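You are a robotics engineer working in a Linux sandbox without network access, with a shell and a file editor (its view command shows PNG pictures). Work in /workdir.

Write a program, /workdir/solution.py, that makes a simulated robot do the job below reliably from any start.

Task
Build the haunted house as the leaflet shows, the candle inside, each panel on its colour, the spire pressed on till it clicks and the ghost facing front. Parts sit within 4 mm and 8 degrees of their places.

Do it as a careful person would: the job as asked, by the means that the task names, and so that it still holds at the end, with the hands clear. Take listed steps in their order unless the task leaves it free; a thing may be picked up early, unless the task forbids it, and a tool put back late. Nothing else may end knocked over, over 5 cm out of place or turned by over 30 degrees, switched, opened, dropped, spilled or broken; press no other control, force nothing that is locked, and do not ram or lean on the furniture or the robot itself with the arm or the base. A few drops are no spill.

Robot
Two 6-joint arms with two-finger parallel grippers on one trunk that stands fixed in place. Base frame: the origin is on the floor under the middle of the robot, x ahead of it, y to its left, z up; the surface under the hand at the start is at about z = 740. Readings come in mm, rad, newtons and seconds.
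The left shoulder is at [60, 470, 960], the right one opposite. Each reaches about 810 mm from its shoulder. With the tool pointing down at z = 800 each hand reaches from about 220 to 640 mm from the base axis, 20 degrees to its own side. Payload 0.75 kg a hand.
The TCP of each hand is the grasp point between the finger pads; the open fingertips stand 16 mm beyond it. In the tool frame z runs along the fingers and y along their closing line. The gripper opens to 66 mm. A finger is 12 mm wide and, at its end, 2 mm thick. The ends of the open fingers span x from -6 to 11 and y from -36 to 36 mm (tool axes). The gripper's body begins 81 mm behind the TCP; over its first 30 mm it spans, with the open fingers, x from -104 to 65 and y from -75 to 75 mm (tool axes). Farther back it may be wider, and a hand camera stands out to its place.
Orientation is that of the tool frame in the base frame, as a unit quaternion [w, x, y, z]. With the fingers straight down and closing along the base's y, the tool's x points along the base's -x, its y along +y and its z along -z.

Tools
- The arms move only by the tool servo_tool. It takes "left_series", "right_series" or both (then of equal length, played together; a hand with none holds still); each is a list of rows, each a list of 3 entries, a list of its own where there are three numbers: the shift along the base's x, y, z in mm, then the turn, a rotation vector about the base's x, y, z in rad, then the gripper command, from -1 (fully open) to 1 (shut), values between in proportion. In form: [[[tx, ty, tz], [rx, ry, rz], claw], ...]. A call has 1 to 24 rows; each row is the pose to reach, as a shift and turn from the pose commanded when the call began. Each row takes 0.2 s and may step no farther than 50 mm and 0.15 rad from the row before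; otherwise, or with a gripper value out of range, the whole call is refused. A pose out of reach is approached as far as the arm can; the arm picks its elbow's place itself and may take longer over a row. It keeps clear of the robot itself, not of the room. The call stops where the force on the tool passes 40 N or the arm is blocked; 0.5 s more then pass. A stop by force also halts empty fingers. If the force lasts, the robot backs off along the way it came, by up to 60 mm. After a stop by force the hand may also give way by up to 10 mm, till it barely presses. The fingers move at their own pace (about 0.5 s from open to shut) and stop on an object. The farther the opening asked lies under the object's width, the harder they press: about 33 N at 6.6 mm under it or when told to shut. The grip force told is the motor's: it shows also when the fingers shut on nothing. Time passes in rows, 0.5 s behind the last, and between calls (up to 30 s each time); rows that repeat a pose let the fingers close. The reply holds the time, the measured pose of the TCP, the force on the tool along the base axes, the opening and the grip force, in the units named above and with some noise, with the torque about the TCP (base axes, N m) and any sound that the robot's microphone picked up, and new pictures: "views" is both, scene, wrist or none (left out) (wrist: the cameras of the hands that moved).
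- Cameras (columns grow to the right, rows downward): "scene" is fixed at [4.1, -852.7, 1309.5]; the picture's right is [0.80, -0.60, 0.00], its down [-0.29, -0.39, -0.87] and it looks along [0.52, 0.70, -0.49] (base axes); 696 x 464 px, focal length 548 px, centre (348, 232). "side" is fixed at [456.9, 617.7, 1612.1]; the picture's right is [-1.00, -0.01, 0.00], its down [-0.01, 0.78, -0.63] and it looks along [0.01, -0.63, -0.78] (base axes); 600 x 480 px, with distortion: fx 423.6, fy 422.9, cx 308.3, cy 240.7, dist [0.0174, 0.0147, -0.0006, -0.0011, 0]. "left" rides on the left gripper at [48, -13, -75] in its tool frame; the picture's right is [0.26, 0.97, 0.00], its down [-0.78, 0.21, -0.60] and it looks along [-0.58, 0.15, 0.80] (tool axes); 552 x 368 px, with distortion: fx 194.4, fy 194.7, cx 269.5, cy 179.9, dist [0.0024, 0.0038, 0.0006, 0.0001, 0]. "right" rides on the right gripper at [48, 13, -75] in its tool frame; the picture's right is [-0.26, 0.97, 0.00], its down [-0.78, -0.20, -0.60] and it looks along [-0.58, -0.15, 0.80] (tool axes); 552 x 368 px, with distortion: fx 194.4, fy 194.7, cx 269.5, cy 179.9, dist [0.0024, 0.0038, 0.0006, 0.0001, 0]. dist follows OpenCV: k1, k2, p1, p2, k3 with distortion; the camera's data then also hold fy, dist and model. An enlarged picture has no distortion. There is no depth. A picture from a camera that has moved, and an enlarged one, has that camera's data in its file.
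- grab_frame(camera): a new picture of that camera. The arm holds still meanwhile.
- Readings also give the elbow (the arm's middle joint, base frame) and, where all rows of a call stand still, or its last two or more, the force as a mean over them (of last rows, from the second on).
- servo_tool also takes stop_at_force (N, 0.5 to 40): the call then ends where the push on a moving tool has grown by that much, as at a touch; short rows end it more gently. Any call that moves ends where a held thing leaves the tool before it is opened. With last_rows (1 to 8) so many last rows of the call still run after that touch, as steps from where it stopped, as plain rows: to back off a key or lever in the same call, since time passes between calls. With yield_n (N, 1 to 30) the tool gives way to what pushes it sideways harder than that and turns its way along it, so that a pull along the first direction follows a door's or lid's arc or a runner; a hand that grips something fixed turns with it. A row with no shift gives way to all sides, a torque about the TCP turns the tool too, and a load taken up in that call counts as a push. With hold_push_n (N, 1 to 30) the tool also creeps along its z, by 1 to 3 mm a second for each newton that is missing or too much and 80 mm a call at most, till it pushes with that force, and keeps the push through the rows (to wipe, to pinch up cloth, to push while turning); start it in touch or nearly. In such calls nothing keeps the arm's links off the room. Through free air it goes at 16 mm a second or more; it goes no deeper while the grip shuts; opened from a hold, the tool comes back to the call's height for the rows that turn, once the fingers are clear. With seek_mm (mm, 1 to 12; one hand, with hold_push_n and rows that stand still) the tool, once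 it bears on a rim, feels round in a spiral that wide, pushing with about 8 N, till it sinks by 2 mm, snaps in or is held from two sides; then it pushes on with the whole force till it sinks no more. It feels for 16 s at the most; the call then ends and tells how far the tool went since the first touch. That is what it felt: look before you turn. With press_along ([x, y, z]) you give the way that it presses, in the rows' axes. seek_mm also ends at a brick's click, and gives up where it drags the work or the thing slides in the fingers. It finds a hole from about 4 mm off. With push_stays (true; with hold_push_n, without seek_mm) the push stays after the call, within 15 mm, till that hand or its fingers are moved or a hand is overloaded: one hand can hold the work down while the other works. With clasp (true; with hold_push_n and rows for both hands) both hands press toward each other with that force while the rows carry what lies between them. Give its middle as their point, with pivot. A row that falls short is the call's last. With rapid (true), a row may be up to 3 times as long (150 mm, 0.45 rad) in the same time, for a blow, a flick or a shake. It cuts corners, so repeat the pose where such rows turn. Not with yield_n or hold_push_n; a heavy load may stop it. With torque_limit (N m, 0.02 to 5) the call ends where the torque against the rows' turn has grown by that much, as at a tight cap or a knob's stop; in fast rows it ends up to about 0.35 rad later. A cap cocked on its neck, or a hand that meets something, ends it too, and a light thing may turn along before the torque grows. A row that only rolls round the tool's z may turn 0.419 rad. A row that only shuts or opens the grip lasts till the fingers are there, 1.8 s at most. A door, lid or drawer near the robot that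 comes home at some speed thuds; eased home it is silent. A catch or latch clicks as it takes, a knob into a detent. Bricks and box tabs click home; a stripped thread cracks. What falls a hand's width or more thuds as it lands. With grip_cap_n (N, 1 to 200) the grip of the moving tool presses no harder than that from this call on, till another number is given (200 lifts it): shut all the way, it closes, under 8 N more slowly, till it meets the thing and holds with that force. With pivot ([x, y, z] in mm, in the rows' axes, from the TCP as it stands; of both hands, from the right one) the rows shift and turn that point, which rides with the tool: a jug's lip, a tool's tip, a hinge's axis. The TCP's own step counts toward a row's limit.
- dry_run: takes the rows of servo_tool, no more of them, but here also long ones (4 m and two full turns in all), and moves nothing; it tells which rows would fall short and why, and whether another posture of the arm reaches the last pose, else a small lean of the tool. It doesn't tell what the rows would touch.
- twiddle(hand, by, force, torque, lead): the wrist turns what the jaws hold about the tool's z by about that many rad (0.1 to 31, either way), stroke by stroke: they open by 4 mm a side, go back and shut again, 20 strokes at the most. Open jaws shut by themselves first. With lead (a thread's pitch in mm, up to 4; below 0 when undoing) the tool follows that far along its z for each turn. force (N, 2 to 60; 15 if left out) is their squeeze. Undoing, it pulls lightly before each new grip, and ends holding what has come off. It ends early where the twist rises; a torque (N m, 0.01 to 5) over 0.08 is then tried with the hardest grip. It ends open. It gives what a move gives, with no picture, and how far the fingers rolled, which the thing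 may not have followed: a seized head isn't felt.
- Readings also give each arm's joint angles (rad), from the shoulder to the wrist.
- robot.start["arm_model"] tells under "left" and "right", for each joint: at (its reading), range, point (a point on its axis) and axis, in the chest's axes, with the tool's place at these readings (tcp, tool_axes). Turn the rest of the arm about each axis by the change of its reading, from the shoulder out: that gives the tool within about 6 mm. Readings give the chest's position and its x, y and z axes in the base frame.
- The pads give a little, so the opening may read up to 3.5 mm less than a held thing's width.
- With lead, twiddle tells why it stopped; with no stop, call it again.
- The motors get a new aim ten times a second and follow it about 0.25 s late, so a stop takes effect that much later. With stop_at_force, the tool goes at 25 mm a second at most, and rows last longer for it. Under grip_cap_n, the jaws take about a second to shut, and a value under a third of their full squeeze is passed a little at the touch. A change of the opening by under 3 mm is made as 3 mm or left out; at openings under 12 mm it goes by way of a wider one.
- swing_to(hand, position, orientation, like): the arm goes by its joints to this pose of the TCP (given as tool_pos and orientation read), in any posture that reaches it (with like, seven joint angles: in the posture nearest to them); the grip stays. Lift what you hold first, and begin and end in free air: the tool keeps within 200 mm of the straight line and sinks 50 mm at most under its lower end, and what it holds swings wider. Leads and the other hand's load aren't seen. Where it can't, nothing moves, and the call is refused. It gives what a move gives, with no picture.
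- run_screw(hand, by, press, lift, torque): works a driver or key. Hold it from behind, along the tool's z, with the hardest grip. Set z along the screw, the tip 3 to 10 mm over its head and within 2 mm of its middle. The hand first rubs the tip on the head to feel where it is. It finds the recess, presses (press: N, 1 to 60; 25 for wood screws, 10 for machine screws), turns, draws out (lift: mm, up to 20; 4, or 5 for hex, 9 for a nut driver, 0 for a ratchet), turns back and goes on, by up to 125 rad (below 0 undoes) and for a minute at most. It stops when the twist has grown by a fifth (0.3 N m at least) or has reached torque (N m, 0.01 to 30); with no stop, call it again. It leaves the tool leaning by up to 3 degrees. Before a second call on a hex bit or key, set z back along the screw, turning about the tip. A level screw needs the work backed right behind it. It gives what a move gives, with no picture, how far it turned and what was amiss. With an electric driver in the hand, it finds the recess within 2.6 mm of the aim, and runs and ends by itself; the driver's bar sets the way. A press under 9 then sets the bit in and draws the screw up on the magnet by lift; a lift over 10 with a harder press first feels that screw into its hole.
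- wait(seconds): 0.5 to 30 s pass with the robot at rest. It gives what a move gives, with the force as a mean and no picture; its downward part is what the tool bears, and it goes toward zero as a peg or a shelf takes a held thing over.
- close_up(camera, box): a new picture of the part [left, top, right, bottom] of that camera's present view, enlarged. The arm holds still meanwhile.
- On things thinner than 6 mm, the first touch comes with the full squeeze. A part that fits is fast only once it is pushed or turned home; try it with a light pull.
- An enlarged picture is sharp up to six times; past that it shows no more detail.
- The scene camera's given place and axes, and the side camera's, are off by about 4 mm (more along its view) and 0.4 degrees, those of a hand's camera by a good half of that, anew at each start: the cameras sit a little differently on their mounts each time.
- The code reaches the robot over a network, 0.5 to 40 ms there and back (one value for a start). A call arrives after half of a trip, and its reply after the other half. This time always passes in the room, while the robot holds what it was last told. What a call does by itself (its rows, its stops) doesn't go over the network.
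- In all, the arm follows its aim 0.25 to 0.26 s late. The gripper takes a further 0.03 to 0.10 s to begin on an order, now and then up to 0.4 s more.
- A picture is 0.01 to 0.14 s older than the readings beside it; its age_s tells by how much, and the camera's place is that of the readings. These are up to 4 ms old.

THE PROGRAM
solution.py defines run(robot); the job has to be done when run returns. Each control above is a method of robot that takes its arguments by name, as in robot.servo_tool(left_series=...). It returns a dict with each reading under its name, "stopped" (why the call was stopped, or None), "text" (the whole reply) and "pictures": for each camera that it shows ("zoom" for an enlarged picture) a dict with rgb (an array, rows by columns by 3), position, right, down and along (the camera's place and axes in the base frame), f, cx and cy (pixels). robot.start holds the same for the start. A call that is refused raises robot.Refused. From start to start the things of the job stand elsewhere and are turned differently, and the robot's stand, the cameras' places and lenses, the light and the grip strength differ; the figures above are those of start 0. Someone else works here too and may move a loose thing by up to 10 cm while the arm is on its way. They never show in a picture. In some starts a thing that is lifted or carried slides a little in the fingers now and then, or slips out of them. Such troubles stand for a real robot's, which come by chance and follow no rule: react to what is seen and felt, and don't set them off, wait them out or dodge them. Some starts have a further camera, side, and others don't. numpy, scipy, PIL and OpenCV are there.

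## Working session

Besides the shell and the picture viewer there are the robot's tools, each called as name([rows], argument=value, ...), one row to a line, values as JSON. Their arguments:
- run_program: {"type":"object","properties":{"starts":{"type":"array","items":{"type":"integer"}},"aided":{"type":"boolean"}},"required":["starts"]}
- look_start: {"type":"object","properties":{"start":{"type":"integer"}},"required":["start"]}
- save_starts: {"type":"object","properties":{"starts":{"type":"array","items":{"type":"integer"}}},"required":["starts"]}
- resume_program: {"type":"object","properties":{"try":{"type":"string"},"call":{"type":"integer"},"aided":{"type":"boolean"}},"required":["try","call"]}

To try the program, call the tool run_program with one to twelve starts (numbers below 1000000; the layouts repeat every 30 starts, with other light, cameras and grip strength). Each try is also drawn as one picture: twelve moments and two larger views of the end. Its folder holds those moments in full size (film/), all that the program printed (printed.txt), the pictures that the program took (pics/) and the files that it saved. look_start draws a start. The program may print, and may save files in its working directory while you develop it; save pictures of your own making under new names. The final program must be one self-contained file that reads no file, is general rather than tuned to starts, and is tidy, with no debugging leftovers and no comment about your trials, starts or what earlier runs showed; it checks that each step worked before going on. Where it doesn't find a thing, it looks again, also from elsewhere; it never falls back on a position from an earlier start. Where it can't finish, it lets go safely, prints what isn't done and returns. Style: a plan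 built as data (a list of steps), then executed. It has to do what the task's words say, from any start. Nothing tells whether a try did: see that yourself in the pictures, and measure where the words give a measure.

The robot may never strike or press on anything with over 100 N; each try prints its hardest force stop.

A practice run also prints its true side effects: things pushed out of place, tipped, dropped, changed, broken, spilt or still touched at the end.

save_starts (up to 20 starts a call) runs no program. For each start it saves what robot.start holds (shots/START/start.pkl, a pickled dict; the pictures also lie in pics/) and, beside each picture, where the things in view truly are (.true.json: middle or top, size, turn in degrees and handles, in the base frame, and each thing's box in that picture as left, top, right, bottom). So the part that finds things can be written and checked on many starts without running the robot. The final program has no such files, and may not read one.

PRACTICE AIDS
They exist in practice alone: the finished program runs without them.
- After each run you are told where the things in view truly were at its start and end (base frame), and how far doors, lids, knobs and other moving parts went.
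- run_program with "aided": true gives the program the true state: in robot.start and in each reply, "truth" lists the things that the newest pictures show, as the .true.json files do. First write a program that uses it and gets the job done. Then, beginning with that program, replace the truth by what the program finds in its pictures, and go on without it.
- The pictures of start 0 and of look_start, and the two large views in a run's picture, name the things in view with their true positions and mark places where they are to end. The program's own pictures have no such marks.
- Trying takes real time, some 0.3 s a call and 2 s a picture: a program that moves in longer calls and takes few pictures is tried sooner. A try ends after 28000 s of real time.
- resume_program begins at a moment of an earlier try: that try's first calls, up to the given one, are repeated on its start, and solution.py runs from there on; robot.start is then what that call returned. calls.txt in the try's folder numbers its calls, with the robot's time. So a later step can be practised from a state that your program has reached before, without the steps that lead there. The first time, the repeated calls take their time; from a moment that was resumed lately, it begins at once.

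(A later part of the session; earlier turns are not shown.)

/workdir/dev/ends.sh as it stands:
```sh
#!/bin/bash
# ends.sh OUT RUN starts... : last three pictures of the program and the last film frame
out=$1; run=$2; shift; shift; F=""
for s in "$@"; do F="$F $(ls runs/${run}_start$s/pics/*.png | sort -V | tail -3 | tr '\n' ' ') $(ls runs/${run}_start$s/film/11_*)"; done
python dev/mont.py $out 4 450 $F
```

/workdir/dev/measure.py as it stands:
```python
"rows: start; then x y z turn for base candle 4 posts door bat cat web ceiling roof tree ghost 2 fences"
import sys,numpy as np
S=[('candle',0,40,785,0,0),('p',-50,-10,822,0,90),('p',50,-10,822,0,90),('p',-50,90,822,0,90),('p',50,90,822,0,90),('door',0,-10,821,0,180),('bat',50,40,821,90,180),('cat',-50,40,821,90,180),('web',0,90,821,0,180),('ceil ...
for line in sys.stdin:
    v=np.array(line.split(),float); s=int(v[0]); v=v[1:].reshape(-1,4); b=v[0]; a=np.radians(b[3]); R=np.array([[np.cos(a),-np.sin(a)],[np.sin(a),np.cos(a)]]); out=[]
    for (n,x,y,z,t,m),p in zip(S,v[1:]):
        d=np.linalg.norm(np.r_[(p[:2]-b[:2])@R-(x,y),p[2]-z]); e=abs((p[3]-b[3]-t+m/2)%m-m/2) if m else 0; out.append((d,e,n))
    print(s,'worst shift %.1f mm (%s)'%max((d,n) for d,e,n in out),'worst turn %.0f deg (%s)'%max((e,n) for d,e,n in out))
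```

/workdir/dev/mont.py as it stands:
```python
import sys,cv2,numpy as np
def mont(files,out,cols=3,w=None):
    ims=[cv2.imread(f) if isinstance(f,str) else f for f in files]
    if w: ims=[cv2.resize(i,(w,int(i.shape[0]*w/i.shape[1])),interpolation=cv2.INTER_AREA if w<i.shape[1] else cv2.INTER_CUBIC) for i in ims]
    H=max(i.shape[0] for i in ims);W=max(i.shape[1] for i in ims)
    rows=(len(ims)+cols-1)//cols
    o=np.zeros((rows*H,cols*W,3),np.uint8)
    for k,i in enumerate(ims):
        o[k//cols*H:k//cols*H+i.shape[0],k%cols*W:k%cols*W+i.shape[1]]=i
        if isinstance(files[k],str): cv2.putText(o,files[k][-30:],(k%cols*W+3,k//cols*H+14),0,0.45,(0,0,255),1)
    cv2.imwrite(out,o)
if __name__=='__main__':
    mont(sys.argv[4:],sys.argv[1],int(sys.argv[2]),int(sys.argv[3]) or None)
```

run_program(starts=[219,220,221,222,223,224,225,226,227,228,229,230])

```text
start 219: the program ran to its end; ended at 1407 s after 891 calls; force stops 0; side effects: none; picture: runs/043_start219/film.png
truly, at the start (base frame, mm): haunted house base middle [430.0, -14.0, 761.0], turned 176.0 degrees; battery candle middle [318.0, 169.0, 767.0], turned -89.0 degrees; corner post middle [521.0, -206.0, 810.0], turned -90.0 degrees; corner post middle [520.0, -264.0, 810.0], turned -90.0 degrees; corner post middle [520.0, -322.0, 810.0], turned -90.0 degrees; corner post middle [520.0, -380.0, 810.0], turned -90.0 degrees; door panel middle [506.0, 346.0, 795.0], turned -89.0 degrees; bat panel middle [410.0, 343.0, 795.0], turned -89.0 degrees; cat panel middle [554.0, 347.0, 795.0], turned -89.0 degrees; web panel middle [458.0, 344.0, 795.0], turned -89.0 degrees; ceiling plate middle [286.0, 366.0, 784.0], turned 84.0 degrees; house roof middle [316.0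, -360.0, 775.0], turned -96.0 degrees; bare tree middle [560.0, 223.0, 811.0], turned -89.0 degrees; little ghost middle [519.0, -465.0, 773.0], turned -1.0 degrees; picket fence middle [416.0, 219.0, 773.0], turned -89.0 degrees; picket fence middle [488.0, 221.0, 773.0], turned -89.0 degrees
truly, at the end (base frame, mm): haunted house base middle [361.0, 11.0, 761.0], turned 169.0 degrees; battery candle middle [353.0, -27.0, 785.0], turned -4.0 degrees; corner post middle [412.0, 12.0, 822.0], turned -10.0 degrees; corner post middle [314.0, 31.0, 822.0], turned -10.0 degrees; corner post middle [394.0, -86.0, 822.0], turned -11.0 degrees; corner post middle [295.0, -68.0, 822.0], turned -11.0 degrees; door panel middle [364.0, 21.0, 821.0], turned 169.0 degrees; bat panel middle [305.0, -18.0, 821.0], turned 79.0 degrees; cat panel middle [403.0, -37.0, 821.0], turned -101.0 degrees; web panel middle [344.0, -77.0, 821.0], turned -11.0 degrees; ceiling plate middle [354.0, -28.0, 916.0], turned -101.0 degrees; house roof middle [354.0, -29.0, 913.0], turned 79.0 degrees; bare tree middle [460.0, -48.0, 823.0], turned 169.0 degrees; little ghost middle [261.0, 56.0, 792.0], turned 169.0 degrees; picket fence middle [462.0, 89.0, 785.0], turned -11.0 degrees; picket fence middle [295.0, 121.0, 785.0], turned -11.0 degrees
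the orange panel is not where it was; trying again
The haunted house is built.

start 220: the program ran to its end; ended at 1498 s after 919 calls; force stops 0; side effects: none; picture: runs/043_start220/film.png
truly, at the start (base frame, mm): haunted house base middle [503.0, -66.0, 761.0], turned 174.0 degrees; battery candle middle [466.0, 174.0, 767.0], turned 97.0 degrees; corner post middle [620.0, -278.0, 810.0], turned -90.0 degrees; corner post middle [620.0, -336.0, 810.0], turned -90.0 degrees; corner post middle [620.0, -394.0, 810.0], turned -90.0 degrees; corner post middle [620.0, -452.0, 810.0], turned -90.0 degrees; door panel middle [629.0, 325.0, 795.0], turned -87.0 degrees; bat panel middle [533.0, 320.0, 795.0], turned -87.0 degrees; cat panel middle [677.0, 327.0, 795.0], turned -87.0 degrees; web panel middle [581.0, 322.0, 795.0], turned -87.0 degrees; ceiling plate middle [388.0, 342.0, 784.0], turned -73.0 degrees; house roof middle [409.0, -467.0, 775.0], turned -144.0 degrees; bare tree middle [686.0, 203.0, 811.0], turned -87.0 degrees; little ghost middle [553.0, -423.0, 780.0], turned -90.0 degrees; picket fence middle [542.0, 196.0, 773.0], turned -87.0 degrees; picket fence middle [614.0, 200.0, 773.0], turned -87.0 degrees
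truly, at the end (base frame, mm): haunted house base middle [406.0, 38.0, 761.0], turned 165.0 degrees; battery candle middle [395.0, 0.0, 785.0], turned -16.0 degrees; corner post middle [457.0, 35.0, 822.0], turned -15.0 degrees; corner post middle [361.0, 61.0, 822.0], turned -16.0 degrees; corner post middle [431.0, -62.0, 822.0], turned -15.0 degrees; corner post middle [334.0, -36.0, 822.0], turned -16.0 degrees; door panel middle [409.0, 47.0, 821.0], turned -15.0 degrees; bat panel middle [348.0, 13.0, 821.0], turned 75.0 degrees; cat panel middle [444.0, -13.0, 821.0], turned -105.0 degrees; web panel middle [382.0, -49.0, 821.0], turned 165.0 degrees; ceiling plate middle [396.0, 0.0, 916.0], turned 164.0 degrees; house roof middle [397.0, -1.0, 913.0], turned -16.0 degrees; bare tree middle [500.0, -29.0, 823.0], turned -15.0 degrees; little ghost middle [311.0, 90.0, 792.0], turned 165.0 degrees; picket fence middle [513.0, 107.0, 785.0], turned -15.0 degrees; picket fence middle [349.0, 152.0, 785.0], turned -15.0 degrees
the green panel is not where it was; trying again
The haunted house is built.

start 221: the program ran to its end; ended at 1456 s after 873 calls; force stops 0; side effects: none; picture: runs/043_start221/film.png
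truly, at the start (base frame, mm): haunted house base middle [498.0, -22.0, 761.0], turned 14.0 degrees; battery candle middle [290.0, 238.0, 767.0], turned 50.0 degrees; corner post middle [603.0, -253.0, 810.0], turned -80.0 degrees; corner post middle [613.0, -310.0, 810.0], turned -80.0 degrees; corner post middle [623.0, -367.0, 810.0], turned -80.0 degrees; corner post middle [633.0, -424.0, 810.0], turned -80.0 degrees; door panel middle [556.0, 367.0, 795.0], turned -93.0 degrees; bat panel middle [461.0, 373.0, 795.0], turned -93.0 degrees; cat panel middle [604.0, 364.0, 795.0], turned -93.0 degrees; web panel middle [509.0, 370.0, 795.0], turned -93.0 degrees; ceiling plate middle [328.0, 357.0, 784.0], turned -84.0 degrees; house roof middle [356.0, -398.0, 775.0], turned 159.0 degrees; bare tree middle [599.0, 240.0, 811.0], turned -93.0 degrees; little ghost middle [562.0, -407.0, 780.0], turned -80.0 degrees; picket fence middle [455.0, 249.0, 773.0], turned -93.0 degrees; picket fence middle [527.0, 245.0, 773.0], turned -93.0 degrees
truly, at the end (base frame, mm): haunted house base middle [367.0, -3.0, 761.0], turned 25.0 degrees; battery candle middle [349.0, 34.0, 785.0], turned -20.0 degrees; corner post middle [326.0, -33.0, 822.0], turned -65.0 degrees; corner post middle [417.0, 9.0, 822.0], turned -65.0 degrees; corner post middle [284.0, 58.0, 822.0], turned -65.0 degrees; corner post middle [375.0, 100.0, 822.0], turned -65.0 degrees; door panel middle [371.0, -13.0, 821.0], turned -155.0 degrees; bat panel middle [395.0, 55.0, 821.0], turned -65.0 degrees; cat panel middle [305.0, 13.0, 821.0], turned -65.0 degrees; web panel middle [329.0, 79.0, 821.0], turned 25.0 degrees; ceiling plate middle [350.0, 33.0, 916.0], turned 115.0 degrees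; house roof middle [350.0, 33.0, 913.0], turned -66.0 degrees; bare tree middle [252.0, -12.0, 823.0], turned 25.0 degrees; little ghost middle [474.0, 19.0, 792.0], turned 25.0 degrees; picket fence middle [331.0, -125.0, 785.0], turned -155.0 degrees; picket fence middle [485.0, -53.0, 785.0], turned 25.0 degrees
the spire is not where it was; trying again
The haunted house is built.

start 222: the program ran to its end; ended at 1387 s after 843 calls; force stops 0; side effects: none; picture: runs/043_start222/film.png
truly, at the start (base frame, mm): haunted house base middle [515.0, 15.0, 761.0], turned -87.0 degrees; battery candle middle [476.0, 211.0, 767.0], turned 86.0 degrees; corner post middle [620.0, -178.0, 810.0], turned -90.0 degrees; corner post middle [620.0, -236.0, 810.0], turned -90.0 degrees; corner post middle [620.0, -294.0, 810.0], turned -90.0 degrees; corner post middle [620.0, -352.0, 810.0], turned -90.0 degrees; door panel middle [593.0, 472.0, 795.0], turned -87.0 degrees; bat panel middle [497.0, 466.0, 795.0], turned -87.0 degrees; cat panel middle [641.0, 475.0, 795.0], turned -87.0 degrees; web panel middle [545.0, 469.0, 795.0], turned -87.0 degrees; ceiling plate middle [380.0, 401.0, 784.0], turned -79.0 degrees; house roof middle [406.0, -304.0, 775.0], turned -21.0 degrees; bare tree middle [651.0, 351.0, 811.0], turned -87.0 degrees; little ghost middle [447.0, -449.0, 773.0], turned -36.0 degrees; picket fence middle [507.0, 343.0, 773.0], turned -87.0 degrees; picket fence middle [579.0, 347.0, 773.0], turned -87.0 degrees
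truly, at the end (base frame, mm): haunted house base middle [394.0, 33.0, 761.0], turned -85.0 degrees; battery candle middle [434.0, 35.0, 785.0], turned 79.0 degrees; corner post middle [380.0, 82.0, 822.0], turned 5.0 degrees; corner post middle [388.0, -18.0, 822.0], turned 5.0 degrees; corner post middle [480.0, 91.0, 822.0], turned 5.0 degrees; corner post middle [488.0, -9.0, 822.0], turned -86.0 degrees; door panel middle [384.0, 33.0, 821.0], turned -86.0 degrees; bat panel middle [438.0, -13.0, 821.0], turned -175.0 degrees; cat panel middle [430.0, 86.0, 821.0], turned 5.0 degrees; web panel middle [484.0, 41.0, 821.0], turned 95.0 degrees; ceiling plate middle [434.0, 37.0, 916.0], turned -86.0 degrees; house roof middle [435.0, 37.0, 913.0], turned -175.0 degrees; bare tree middle [424.0, 144.0, 823.0], turned -85.0 degrees; little ghost middle [378.0, -75.0, 792.0], turned -85.0 degrees; picket fence middle [292.0, 109.0, 785.0], turned -85.0 degrees; picket fence middle [307.0, -60.0, 785.0], turned -85.0 degrees
the orange panel is not where it was; trying again
the ceiling is not where it was; trying again
The haunted house is built.

start 223: the program ran to its end; ended at 1550 s after 933 calls; force stops 0; side effects: none; picture: runs/043_start223/film.png
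truly, at the start (base frame, mm): haunted house base middle [493.0, 26.0, 761.0], turned -91.0 degrees; battery candle middle [288.0, 150.0, 767.0], turned -86.0 degrees; corner post middle [594.0, -212.0, 810.0], turned -90.0 degrees; corner post middle [594.0, -270.0, 810.0], turned -90.0 degrees; corner post middle [594.0, -328.0, 810.0], turned -90.0 degrees; corner post middle [594.0, -386.0, 810.0], turned -90.0 degrees; door panel middle [535.0, 379.0, 795.0], turned -89.0 degrees; bat panel middle [439.0, 377.0, 795.0], turned -89.0 degrees; cat panel middle [583.0, 380.0, 795.0], turned -89.0 degrees; web panel middle [487.0, 378.0, 795.0], turned -89.0 degrees; ceiling plate middle [307.0, 337.0, 784.0], turned -171.0 degrees; house roof middle [364.0, -317.0, 775.0], turned -142.0 degrees; bare tree middle [588.0, 256.0, 811.0], turned -89.0 degrees; little ghost middle [406.0, -470.0, 773.0], turned -118.0 degrees; picket fence middle [444.0, 253.0, 773.0], turned -89.0 degrees; picket fence middle [516.0, 255.0, 773.0], turned -89.0 degrees
truly, at the end (base frame, mm): haunted house base middle [341.0, 28.0, 761.0], turned -91.0 degrees; battery candle middle [380.0, 29.0, 785.0], turned 89.0 degrees; corner post middle [331.0, 78.0, 822.0], turned 0.0 degrees; corner post middle [331.0, -22.0, 822.0], turned 0.0 degrees; corner post middle [432.0, 78.0, 822.0], turned -90.0 degrees; corner post middle [431.0, -23.0, 822.0], turned 0.0 degrees; door panel middle [331.0, 28.0, 821.0], turned -90.0 degrees; bat panel middle [380.0, -22.0, 821.0], turned 179.0 degrees; cat panel middle [382.0, 78.0, 821.0], turned -1.0 degrees; web panel middle [432.0, 27.0, 821.0], turned 89.0 degrees; ceiling plate middle [381.0, 27.0, 916.0], turned 0.0 degrees; house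 roof middle [381.0, 27.0, 913.0], turned 180.0 degrees; bare tree middle [382.0, 135.0, 823.0], turned -90.0 degrees; little ghost middle [315.0, -78.0, 792.0], turned -91.0 degrees; picket fence middle [247.0, 114.0, 785.0], turned -90.0 degrees; picket fence middle [497.0, 222.0, 763.0], turned 6.0 degrees
the fence 2 slipped out; trying again
Stopped: the fence 2 is nowhere to be seen. Not done: install fence 2, inspect base

start 224: the program ran to its end; ended at 1379 s after 848 calls; force stops 0; side effects: none; picture: runs/043_start224/film.png
truly, at the start (base frame, mm): haunted house base middle [433.0, 92.0, 761.0], turned -170.0 degrees; battery candle middle [385.0, 317.0, 767.0], turned -138.0 degrees; corner post middle [606.0, -186.0, 810.0], turned -115.0 degrees; corner post middle [582.0, -238.0, 810.0], turned -115.0 degrees; corner post middle [557.0, -291.0, 810.0], turned -115.0 degrees; corner post middle [533.0, -344.0, 810.0], turned -115.0 degrees; door panel middle [564.0, 452.0, 795.0], turned -93.0 degrees; bat panel middle [468.0, 457.0, 795.0], turned -93.0 degrees; cat panel middle [612.0, 450.0, 795.0], turned -93.0 degrees; web panel middle [516.0, 455.0, 795.0], turned -93.0 degrees; ceiling plate middle [332.0, 446.0, 784.0], turned -94.0 degrees; house roof middle [329.0, -332.0, 775.0], turned 83.0 degrees; bare tree middle [608.0, 326.0, 811.0], turned -93.0 degrees; little ghost middle [484.0, -289.0, 780.0], turned -115.0 degrees; picket fence middle [464.0, 333.0, 773.0], turned -93.0 degrees; picket fence middle [536.0, 329.0, 773.0], turned -93.0 degrees
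truly, at the end (base frame, mm): haunted house base middle [374.0, 126.0, 761.0], turned -175.0 degrees; battery candle middle [376.0, 87.0, 785.0], turned 177.0 degrees; corner post middle [423.0, 140.0, 822.0], turned 6.0 degrees; corner post middle [323.0, 132.0, 822.0], turned 5.0 degrees; corner post middle [432.0, 41.0, 822.0], turned 5.0 degrees; corner post middle [332.0, 32.0, 822.0], turned 5.0 degrees; door panel middle [373.0, 136.0, 821.0], turned 5.0 degrees; bat panel middle [328.0, 82.0, 821.0], turned -85.0 degrees; cat panel middle [427.0, 91.0, 821.0], turned -85.0 degrees; web panel middle [382.0, 37.0, 821.0], turned -175.0 degrees; ceiling plate middle [378.0, 86.0, 916.0], turned -175.0 degrees; house roof middle [378.0, 86.0, 913.0], turned 5.0 degrees; bare tree middle [485.0, 95.0, 823.0], turned 5.0 degrees; little ghost middle [266.0, 142.0, 792.0], turned -175.0 degrees; picket fence middle [450.0, 228.0, 785.0], turned 5.0 degrees; picket fence middle [281.0, 213.0, 785.0], turned 5.0 degrees
the green panel is not where it was; trying again
the ghost is not where it was; trying again
The haunted house is built.

start 225: the program ran to its end; ended at 1447 s after 864 calls; force stops 0; side effects: none; picture: runs/043_start225/film.png
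truly, at the start (base frame, mm): haunted house base middle [472.0, -1.0, 761.0], turned 86.0 degrees; battery candle middle [293.0, 155.0, 767.0], turned -72.0 degrees; corner post middle [564.0, -252.0, 810.0], turned -88.0 degrees; corner post middle [566.0, -310.0, 810.0], turned -88.0 degrees; corner post middle [568.0, -368.0, 810.0], turned -88.0 degrees; corner post middle [571.0, -426.0, 810.0], turned -88.0 degrees; door panel middle [549.0, 362.0, 795.0], turned -82.0 degrees; bat panel middle [454.0, 349.0, 795.0], turned -82.0 degrees; cat panel middle [596.0, 369.0, 795.0], turned -82.0 degrees; web panel middle [501.0, 356.0, 795.0], turned -82.0 degrees; ceiling plate middle [322.0, 383.0, 784.0], turned -86.0 degrees; house roof middle [357.0, -434.0, 775.0], turned 159.0 degrees; bare tree middle [615.0, 246.0, 811.0], turned -82.0 degrees; little ghost middle [503.0, -399.0, 780.0], turned -88.0 degrees; picket fence middle [473.0, 227.0, 773.0], turned -82.0 degrees; picket fence middle [544.0, 237.0, 773.0], turned -82.0 degrees
truly, at the end (base frame, mm): haunted house base middle [379.0, 12.0, 761.0], turned 85.0 degrees; battery candle middle [339.0, 15.0, 785.0], turned -132.0 degrees; corner post middle [384.0, -39.0, 822.0], turned -5.0 degrees; corner post middle [394.0, 61.0, 822.0], turned -5.0 degrees; corner post middle [285.0, -30.0, 822.0], turned -5.0 degrees; corner post middle [294.0, 70.0, 822.0], turned -5.0 degrees; door panel middle [389.0, 11.0, 821.0], turned 85.0 degrees; bat panel middle [344.0, 66.0, 821.0], turned -5.0 degrees; cat panel middle [335.0, -34.0, 821.0], turned -5.0 degrees; web panel middle [289.0, 21.0, 821.0], turned -95.0 degrees; ceiling plate middle [340.0, 16.0, 916.0], turned 85.0 degrees; house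 roof middle [339.0, 16.0, 913.0], turned -5.0 degrees; bare tree middle [329.0, -91.0, 823.0], turned -95.0 degrees; little ghost middle [414.0, 115.0, 792.0], turned 84.0 degrees; picket fence middle [466.0, -81.0, 785.0], turned 85.0 degrees; picket fence middle [482.0, 88.0, 785.0], turned -95.0 degrees
the spire is not where it was; trying again
The haunted house is built.

start 226: the program ran to its end; ended at 1424 s after 883 calls; force stops 0; side effects: none; picture: runs/043_start226/film.png
truly, at the start (base frame, mm): haunted house base middle [506.0, -20.0, 761.0], turned -102.0 degrees; battery candle middle [370.0, 185.0, 767.0], turned 91.0 degrees; corner post middle [570.0, -228.0, 810.0], turned -90.0 degrees; corner post middle [570.0, -286.0, 810.0], turned -90.0 degrees; corner post middle [570.0, -344.0, 810.0], turned -90.0 degrees; corner post middle [570.0, -402.0, 810.0], turned -90.0 degrees; door panel middle [567.0, 401.0, 795.0], turned -87.0 degrees; bat panel middle [471.0, 396.0, 795.0], turned -87.0 degrees; cat panel middle [615.0, 404.0, 795.0], turned -87.0 degrees; web panel middle [519.0, 399.0, 795.0], turned -87.0 degrees; ceiling plate middle [330.0, 366.0, 784.0], turned -98.0 degrees; house roof middle [355.0, -333.0, 775.0], turned 106.0 degrees; bare tree middle [624.0, 281.0, 811.0], turned -87.0 degrees; little ghost middle [420.0, -469.0, 773.0], turned 69.0 degrees; picket fence middle [481.0, 272.0, 773.0], turned -87.0 degrees; picket fence middle [553.0, 276.0, 773.0], turned -87.0 degrees
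truly, at the end (base frame, mm): haunted house base middle [371.0, 56.0, 761.0], turned -98.0 degrees; battery candle middle [410.0, 51.0, 785.0], turned -44.0 degrees; corner post middle [369.0, 107.0, 822.0], turned -8.0 degrees; corner post middle [354.0, 8.0, 822.0], turned -8.0 degrees; corner post middle [468.0, 93.0, 822.0], turned -8.0 degrees; corner post middle [454.0, -6.0, 822.0], turned -8.0 degrees; door panel middle [362.0, 58.0, 821.0], turned -99.0 degrees; bat panel middle [404.0, 1.0, 821.0], turned 172.0 degrees; cat panel middle [418.0, 100.0, 821.0], turned -9.0 degrees; web panel middle [461.0, 44.0, 821.0], turned 82.0 degrees; ceiling plate middle [411.0, 50.0, 916.0], turned 82.0 degrees; house roof middle [410.0, 51.0, 913.0], turned -98.0 degrees; bare tree middle [426.0, 158.0, 823.0], turned -98.0 degrees; little ghost middle [331.0, -45.0, 792.0], turned -98.0 degrees; picket fence middle [290.0, 154.0, 785.0], turned -98.0 degrees; picket fence middle [265.0, -14.0, 785.0], turned -98.0 degrees
the post 3 is not where it was; trying again
The haunted house is built.

start 227: the program ran to its end; ended at 1509 s after 942 calls; force stops 0; side effects: none; picture: runs/043_start227/film.png
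truly, at the start (base frame, mm): haunted house base middle [464.0, -4.0, 761.0], turned -153.0 degrees; battery candle middle [317.0, 240.0, 767.0], turned -154.0 degrees; corner post middle [520.0, -225.0, 810.0], turned -93.0 degrees; corner post middle [517.0, -283.0, 810.0], turned -93.0 degrees; corner post middle [514.0, -341.0, 810.0], turned -93.0 degrees; corner post middle [512.0, -399.0, 810.0], turned -93.0 degrees; door panel middle [546.0, 373.0, 795.0], turned -89.0 degrees; bat panel middle [450.0, 370.0, 795.0], turned -89.0 degrees; cat panel middle [594.0, 374.0, 795.0], turned -89.0 degrees; web panel middle [498.0, 371.0, 795.0], turned -89.0 degrees; ceiling plate middle [339.0, 362.0, 784.0], turned 82.0 degrees; house roof middle [323.0, -398.0, 775.0], turned -1.0 degrees; bare tree middle [599.0, 250.0, 811.0], turned -89.0 degrees; little ghost middle [619.0, -441.0, 773.0], turned 55.0 degrees; picket fence middle [455.0, 247.0, 773.0], turned -89.0 degrees; picket fence middle [527.0, 248.0, 773.0], turned -89.0 degrees
truly, at the end (base frame, mm): haunted house base middle [353.0, -38.0, 761.0], turned -163.0 degrees; battery candle middle [364.0, -75.0, 785.0], turned 122.0 degrees; corner post middle [398.0, -13.0, 822.0], turned -73.0 degrees; corner post middle [302.0, -42.0, 822.0], turned -73.0 degrees; corner post middle [427.0, -110.0, 822.0], turned -73.0 degrees; corner post middle [331.0, -138.0, 822.0], turned -74.0 degrees; door panel middle [351.0, -28.0, 821.0], turned -164.0 degrees; bat panel middle [317.0, -90.0, 821.0], turned -73.0 degrees; cat panel middle [413.0, -62.0, 821.0], turned -74.0 degrees; web panel middle [380.0, -124.0, 821.0], turned 17.0 degrees; ceiling plate middle [366.0, -76.0, 916.0], turned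 107.0 degrees; house roof middle [365.0, -76.0, 913.0], turned -74.0 degrees; bare tree middle [468.0, -45.0, 823.0], turned -163.0 degrees; little ghost middle [244.0, -44.0, 792.0], turned -165.0 degrees; picket fence middle [407.0, 78.0, 785.0], turned -163.0 degrees; picket fence middle [245.0, 29.0, 785.0], turned -163.0 degrees
the tree has slid in the fingers; trying again
the tree has slid in the fingers; trying again
The haunted house is built.

start 228: the program ran to its end; ended at 1266 s after 795 calls; force stops 0; side effects: none; picture: runs/043_start228/film.png
truly, at the start (base frame, mm): haunted house base middle [472.0, 84.0, 761.0], turned -97.0 degrees; battery candle middle [305.0, 223.0, 767.0], turned 130.0 degrees; corner post middle [567.0, -162.0, 810.0], turned -73.0 degrees; corner post middle [583.0, -218.0, 810.0], turned -73.0 degrees; corner post middle [600.0, -274.0, 810.0], turned -73.0 degrees; corner post middle [617.0, -329.0, 810.0], turned -73.0 degrees; door panel middle [576.0, 499.0, 795.0], turned -93.0 degrees; bat panel middle [480.0, 504.0, 795.0], turned -93.0 degrees; cat panel middle [624.0, 496.0, 795.0], turned -93.0 degrees; web panel middle [528.0, 501.0, 795.0], turned -93.0 degrees; ceiling plate middle [326.0, 466.0, 784.0], turned 80.0 degrees; house roof middle [343.0, -235.0, 775.0], turned -140.0 degrees; bare tree middle [619.0, 372.0, 811.0], turned -93.0 degrees; little ghost middle [544.0, -321.0, 780.0], turned -73.0 degrees; picket fence middle [475.0, 380.0, 773.0], turned -93.0 degrees; picket fence middle [547.0, 376.0, 773.0], turned -93.0 degrees
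truly, at the end (base frame, mm): haunted house base middle [354.0, 41.0, 761.0], turned -103.0 degrees; battery candle middle [392.0, 31.0, 785.0], turned -163.0 degrees; corner post middle [355.0, 92.0, 822.0], turned -13.0 degrees; corner post middle [333.0, -6.0, 822.0], turned -12.0 degrees; corner post middle [453.0, 70.0, 822.0], turned -13.0 degrees; corner post middle [431.0, -27.0, 822.0], turned -13.0 degrees; door panel middle [344.0, 43.0, 821.0], turned 77.0 degrees; bat panel middle [383.0, -17.0, 821.0], turned -12.0 degrees; cat panel middle [404.0, 81.0, 821.0], turned 167.0 degrees; web panel middle [442.0, 22.0, 821.0], turned -103.0 degrees; ceiling plate middle [393.0, 33.0, 916.0], turned -12.0 degrees; house roof middle [394.0, 33.0, 913.0], turned 167.0 degrees; bare tree middle [417.0, 137.0, 823.0], turned -103.0 degrees; little ghost middle [306.0, -57.0, 792.0], turned -103.0 degrees; picket fence middle [280.0, 144.0, 785.0], turned -103.0 degrees; picket fence middle [243.0, -21.0, 785.0], turned -103.0 degrees
the yellow panel is not where it was; trying again
The haunted house is built.

start 229: the program ran to its end; ended at 1357 s after 839 calls; force stops 0; side effects: none; picture: runs/043_start229/film.png
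truly, at the start (base frame, mm): haunted house base middle [426.0, -73.0, 761.0], turned -3.0 degrees; battery candle middle [397.0, 121.0, 767.0], turned 178.0 degrees; corner post middle [602.0, -323.0, 810.0], turned -79.0 degrees; corner post middle [613.0, -380.0, 810.0], turned -79.0 degrees; corner post middle [625.0, -436.0, 810.0], turned -79.0 degrees; corner post middle [636.0, -493.0, 810.0], turned -79.0 degrees; door panel middle [561.0, 285.0, 795.0], turned -89.0 degrees; bat panel middle [465.0, 284.0, 795.0], turned -89.0 degrees; cat panel middle [609.0, 286.0, 795.0], turned -89.0 degrees; web panel middle [513.0, 285.0, 795.0], turned -89.0 degrees; ceiling plate middle [336.0, 240.0, 784.0], turned -84.0 degrees; house roof middle [349.0, -412.0, 775.0], turned -115.0 degrees; bare tree middle [613.0, 162.0, 811.0], turned -89.0 degrees; little ghost middle [565.0, -478.0, 780.0], turned -79.0 degrees; picket fence middle [469.0, 160.0, 773.0], turned -89.0 degrees; picket fence middle [541.0, 161.0, 773.0], turned -89.0 degrees
truly, at the end (base frame, mm): haunted house base middle [369.0, -24.0, 761.0], turned 4.0 degrees; battery candle middle [366.0, 16.0, 785.0], turned -143.0 degrees; corner post middle [320.0, -37.0, 822.0], turned 4.0 degrees; corner post middle [420.0, -31.0, 822.0], turned 4.0 degrees; corner post middle [313.0, 62.0, 822.0], turned 4.0 degrees; corner post middle [413.0, 69.0, 822.0], turned 94.0 degrees; door panel middle [370.0, -34.0, 821.0], turned 4.0 degrees; bat panel middle [416.0, 20.0, 821.0], turned 94.0 degrees; cat panel middle [317.0, 13.0, 821.0], turned -86.0 degrees; web panel middle [362.0, 66.0, 821.0], turned 4.0 degrees; ceiling plate middle [367.0, 17.0, 916.0], turned 4.0 degrees; house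 roof middle [367.0, 17.0, 913.0], turned 94.0 degrees; bare tree middle [259.0, 8.0, 823.0], turned 3.0 degrees; little ghost middle [477.0, -42.0, 792.0], turned 4.0 degrees; picket fence middle [291.0, -124.0, 785.0], turned -176.0 degrees; picket fence middle [461.0, -113.0, 785.0], turned 4.0 degrees
the candle has slid in the fingers; trying again
The haunted house is built.

start 230: the program ran to its end; ended at 1552 s after 956 calls; force stops 0; side effects: none; picture: runs/043_start230/film.png
truly, at the start (base frame, mm): haunted house base middle [419.0, -81.0, 761.0], turned 176.0 degrees; battery candle middle [359.0, 164.0, 767.0], turned -87.0 degrees; corner post middle [548.0, -293.0, 810.0], turned -85.0 degrees; corner post middle [553.0, -351.0, 810.0], turned -85.0 degrees; corner post middle [559.0, -409.0, 810.0], turned -85.0 degrees; corner post middle [564.0, -467.0, 810.0], turned -85.0 degrees; door panel middle [513.0, 250.0, 795.0], turned -89.0 degrees; bat panel middle [417.0, 249.0, 795.0], turned -89.0 degrees; cat panel middle [561.0, 250.0, 795.0], turned -89.0 degrees; web panel middle [465.0, 250.0, 795.0], turned -89.0 degrees; ceiling plate middle [297.0, 382.0, 784.0], turned 159.0 degrees; house roof middle [348.0, -386.0, 775.0], turned -1.0 degrees; bare tree middle [564.0, 126.0, 811.0], turned -89.0 degrees; little ghost middle [591.0, -541.0, 773.0], turned 179.0 degrees; picket fence middle [420.0, 125.0, 773.0], turned -89.0 degrees; picket fence middle [492.0, 126.0, 773.0], turned -89.0 degrees
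truly, at the end (base frame, mm): haunted house base middle [352.0, -58.0, 761.0], turned 171.0 degrees; battery candle middle [345.0, -98.0, 785.0], turned -140.0 degrees; corner post middle [403.0, -56.0, 822.0], turned -9.0 degrees; corner post middle [304.0, -40.0, 822.0], turned -9.0 degrees; corner post middle [387.0, -155.0, 822.0], turned -9.0 degrees; corner post middle [288.0, -140.0, 822.0], turned -9.0 degrees; door panel middle [353.0, -48.0, 821.0], turned 171.0 degrees; bat panel middle [296.0, -89.0, 821.0], turned 81.0 degrees; cat panel middle [395.0, -106.0, 821.0], turned 81.0 degrees; web panel middle [338.0, -148.0, 821.0], turned -9.0 degrees; ceiling plate middle [345.0, -98.0, 916.0], turned 171.0 degrees; house roof middle [345.0, -98.0, 913.0], turned 81.0 degrees; bare tree middle [452.0, -114.0, 823.0], turned 172.0 degrees; little ghost middle [251.0, -17.0, 792.0], turned 171.0 degrees; picket fence middle [450.0, 23.0, 785.0], turned -9.0 degrees; picket fence middle [282.0, 49.0, 785.0], turned -9.0 degrees
The haunted house is built.
```

```bash
cd /workdir && python dev/measure.py <<'EOF'
219 361 11 761 169 353 -27 785 -4 412 12 822 -10 314 31 822 -10 394 -86 822 -11 295 -68 822 -11 364 21 821 169 305 -18 821 79 403 -37 821 -101 344 -77 821 -11 354 -28 916 -101 354 -29 913 79 460 -48 823 169 261 56 792 169 462 89 785 -11 295 121 785 -11
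220 406 38 761 165 395 0 785 -16 457 35 822 -15 361 61 822 -16 431 -62 822 -15 334 -36 822 -16 409 47 821 -15 348 13 821 75 444 -13 821 -105 382 -49 821 165 396 0 916 164 397 -1 913 -16 500 -29 823 -15 311 90 792 165 513 107 785 -15 349 152 785 -15
221 367 -3 761 25 349 34 785 -20 326 -33 822 -65 417 9 822 -65 284 58 822 -65 375 100 822 -65 371 -13 821 -155 395 55 821 -65 305 13 821 -65 329 79 821 25 350 33 916 115 350 33 913 -66 252 -12 823 25 474 19 792 25 331 -125 785 -155 485 -53 785 25
222 394 33 761 -85 434 35 785 79 380 82 822 5 388 -18 822 5 480 91 822 5 488 -9 822 -86 384 33 821 -86 438 -13 821 -175 430 86 821 5 484 41 821 95 434 37 916 -86 435 37 913 -175 424 144 823 -85 378 -75 792 -85 292 109 785 -85 307 -60 785 -85
224 374 126 761 -175 376 87 785 177 423 140 822 6 323 132 822 5 432 41 822 5 332 32 822 5 373 136 821 5 328 82 821 -85 427 91 821 -85 382 37 821 -175 378 86 916 -175 378 86 913 5 485 95 823 5 266 142 792 -175 450 228 785 5 281 213 785 5
225 379 12 761 85 339 15 785 -132 384 -39 822 -5 394 61 822 -5 285 -30 822 -5 294 70 822 -5 389 11 821 85 344 66 821 -5 335 -34 821 -5 289 21 821 -95 340 16 916 85 339 16 913 -5 329 -91 823 -95 414 115 792 84 466 -81 785 85 482 88 785 -95
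226 371 56 761 -98 410 51 785 -44 369 107 822 -8 354 8 822 -8 468 93 822 -8 454 -6 822 -8 362 58 821 -99 404 1 821 172 418 100 821 -9 461 44 821 82 411 50 916 82 410 51 913 -98 426 158 823 -98 331 -45 792 -98 290 154 785 -98 265 -14 785 -98
227 353 -38 761 -163 364 -75 785 122 398 -13 822 -73 302 -42 822 -73 427 -110 822 -73 331 -138 822 -74 351 -28 821 -164 317 -90 821 -73 413 -62 821 -74 380 -124 821 17 366 -76 916 107 365 -76 913 -74 468 -45 823 -163 244 -44 792 -165 407 78 785 -163 245 29 785 -163
228 354 41 761 -103 392 31 785 -163 355 92 822 -13 333 -6 822 -12 453 70 822 -13 431 -27 822 -13 344 43 821 77 383 -17 821 -12 404 81 821 167 442 22 821 -103 393 33 916 -12 394 33 913 167 417 137 823 -103 306 -57 792 -103 280 144 785 -103 243 -21 785 -103
229 369 -24 761 4 366 16 785 -143 320 -37 822 4 420 -31 822 4 313 62 822 4 413 69 822 94 370 -34 821 4 416 20 821 94 317 13 821 -86 362 66 821 4 367 17 916 4 367 17 913 94 259 8 823 3 477 -42 792 4 291 -124 785 -176 461 -113 785 4
230 352 -58 761 171 345 -98 785 -140 403 -56 822 -9 304 -40 822 -9 387 -155 822 -9 288 -140 822 -9 353 -48 821 171 296 -89 821 81 395 -106 821 81 338 -148 821 -9 345 -98 916 171 345 -98 913 81 452 -114 823 172 251 -17 792 171 450 23 785 -9 282 49 785 -9
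EOF
bash dev/ends.sh /tmp/m1.png 043 219 220 221 222 224 225; bash dev/ends.sh /tmp/m2.png 043 226 227 228 229 230; grep -c snap runs/043_start*/calls.txt
```

```text
219 worst shift 1.4 mm (p) worst turn 1 deg (p)
220 worst shift 1.4 mm (roof) worst turn 1 deg (roof)
221 worst shift 1.3 mm (candle) worst turn 1 deg (roof)
222 worst shift 1.5 mm (candle) worst turn 1 deg (p)
224 worst shift 1.7 mm (candle) worst turn 1 deg (p)
225 worst shift 1.3 mm (tree) worst turn 1 deg (ghost)
226 worst shift 1.4 mm (f) worst turn 1 deg (door)
227 worst shift 1.5 mm (f) worst turn 2 deg (ghost)
228 worst shift 1.4 mm (roof) worst turn 1 deg (p)
229 worst shift 1.4 mm (roof) worst turn 1 deg (tree)
230 worst shift 1.1 mm (web) worst turn 1 deg (tree)
runs/043_start219/calls.txt:0
runs/043_start220/calls.txt:0
runs/043_start221/calls.txt:0
runs/043_start222/calls.txt:0
runs/043_start223/calls.txt:0
runs/043_start224/calls.txt:0
runs/043_start225/calls.txt:0
runs/043_start226/calls.txt:0
runs/043_start227/calls.txt:0
runs/043_start228/calls.txt:0
runs/043_start229/calls.txt:0
runs/043_start230/calls.txt:0
```

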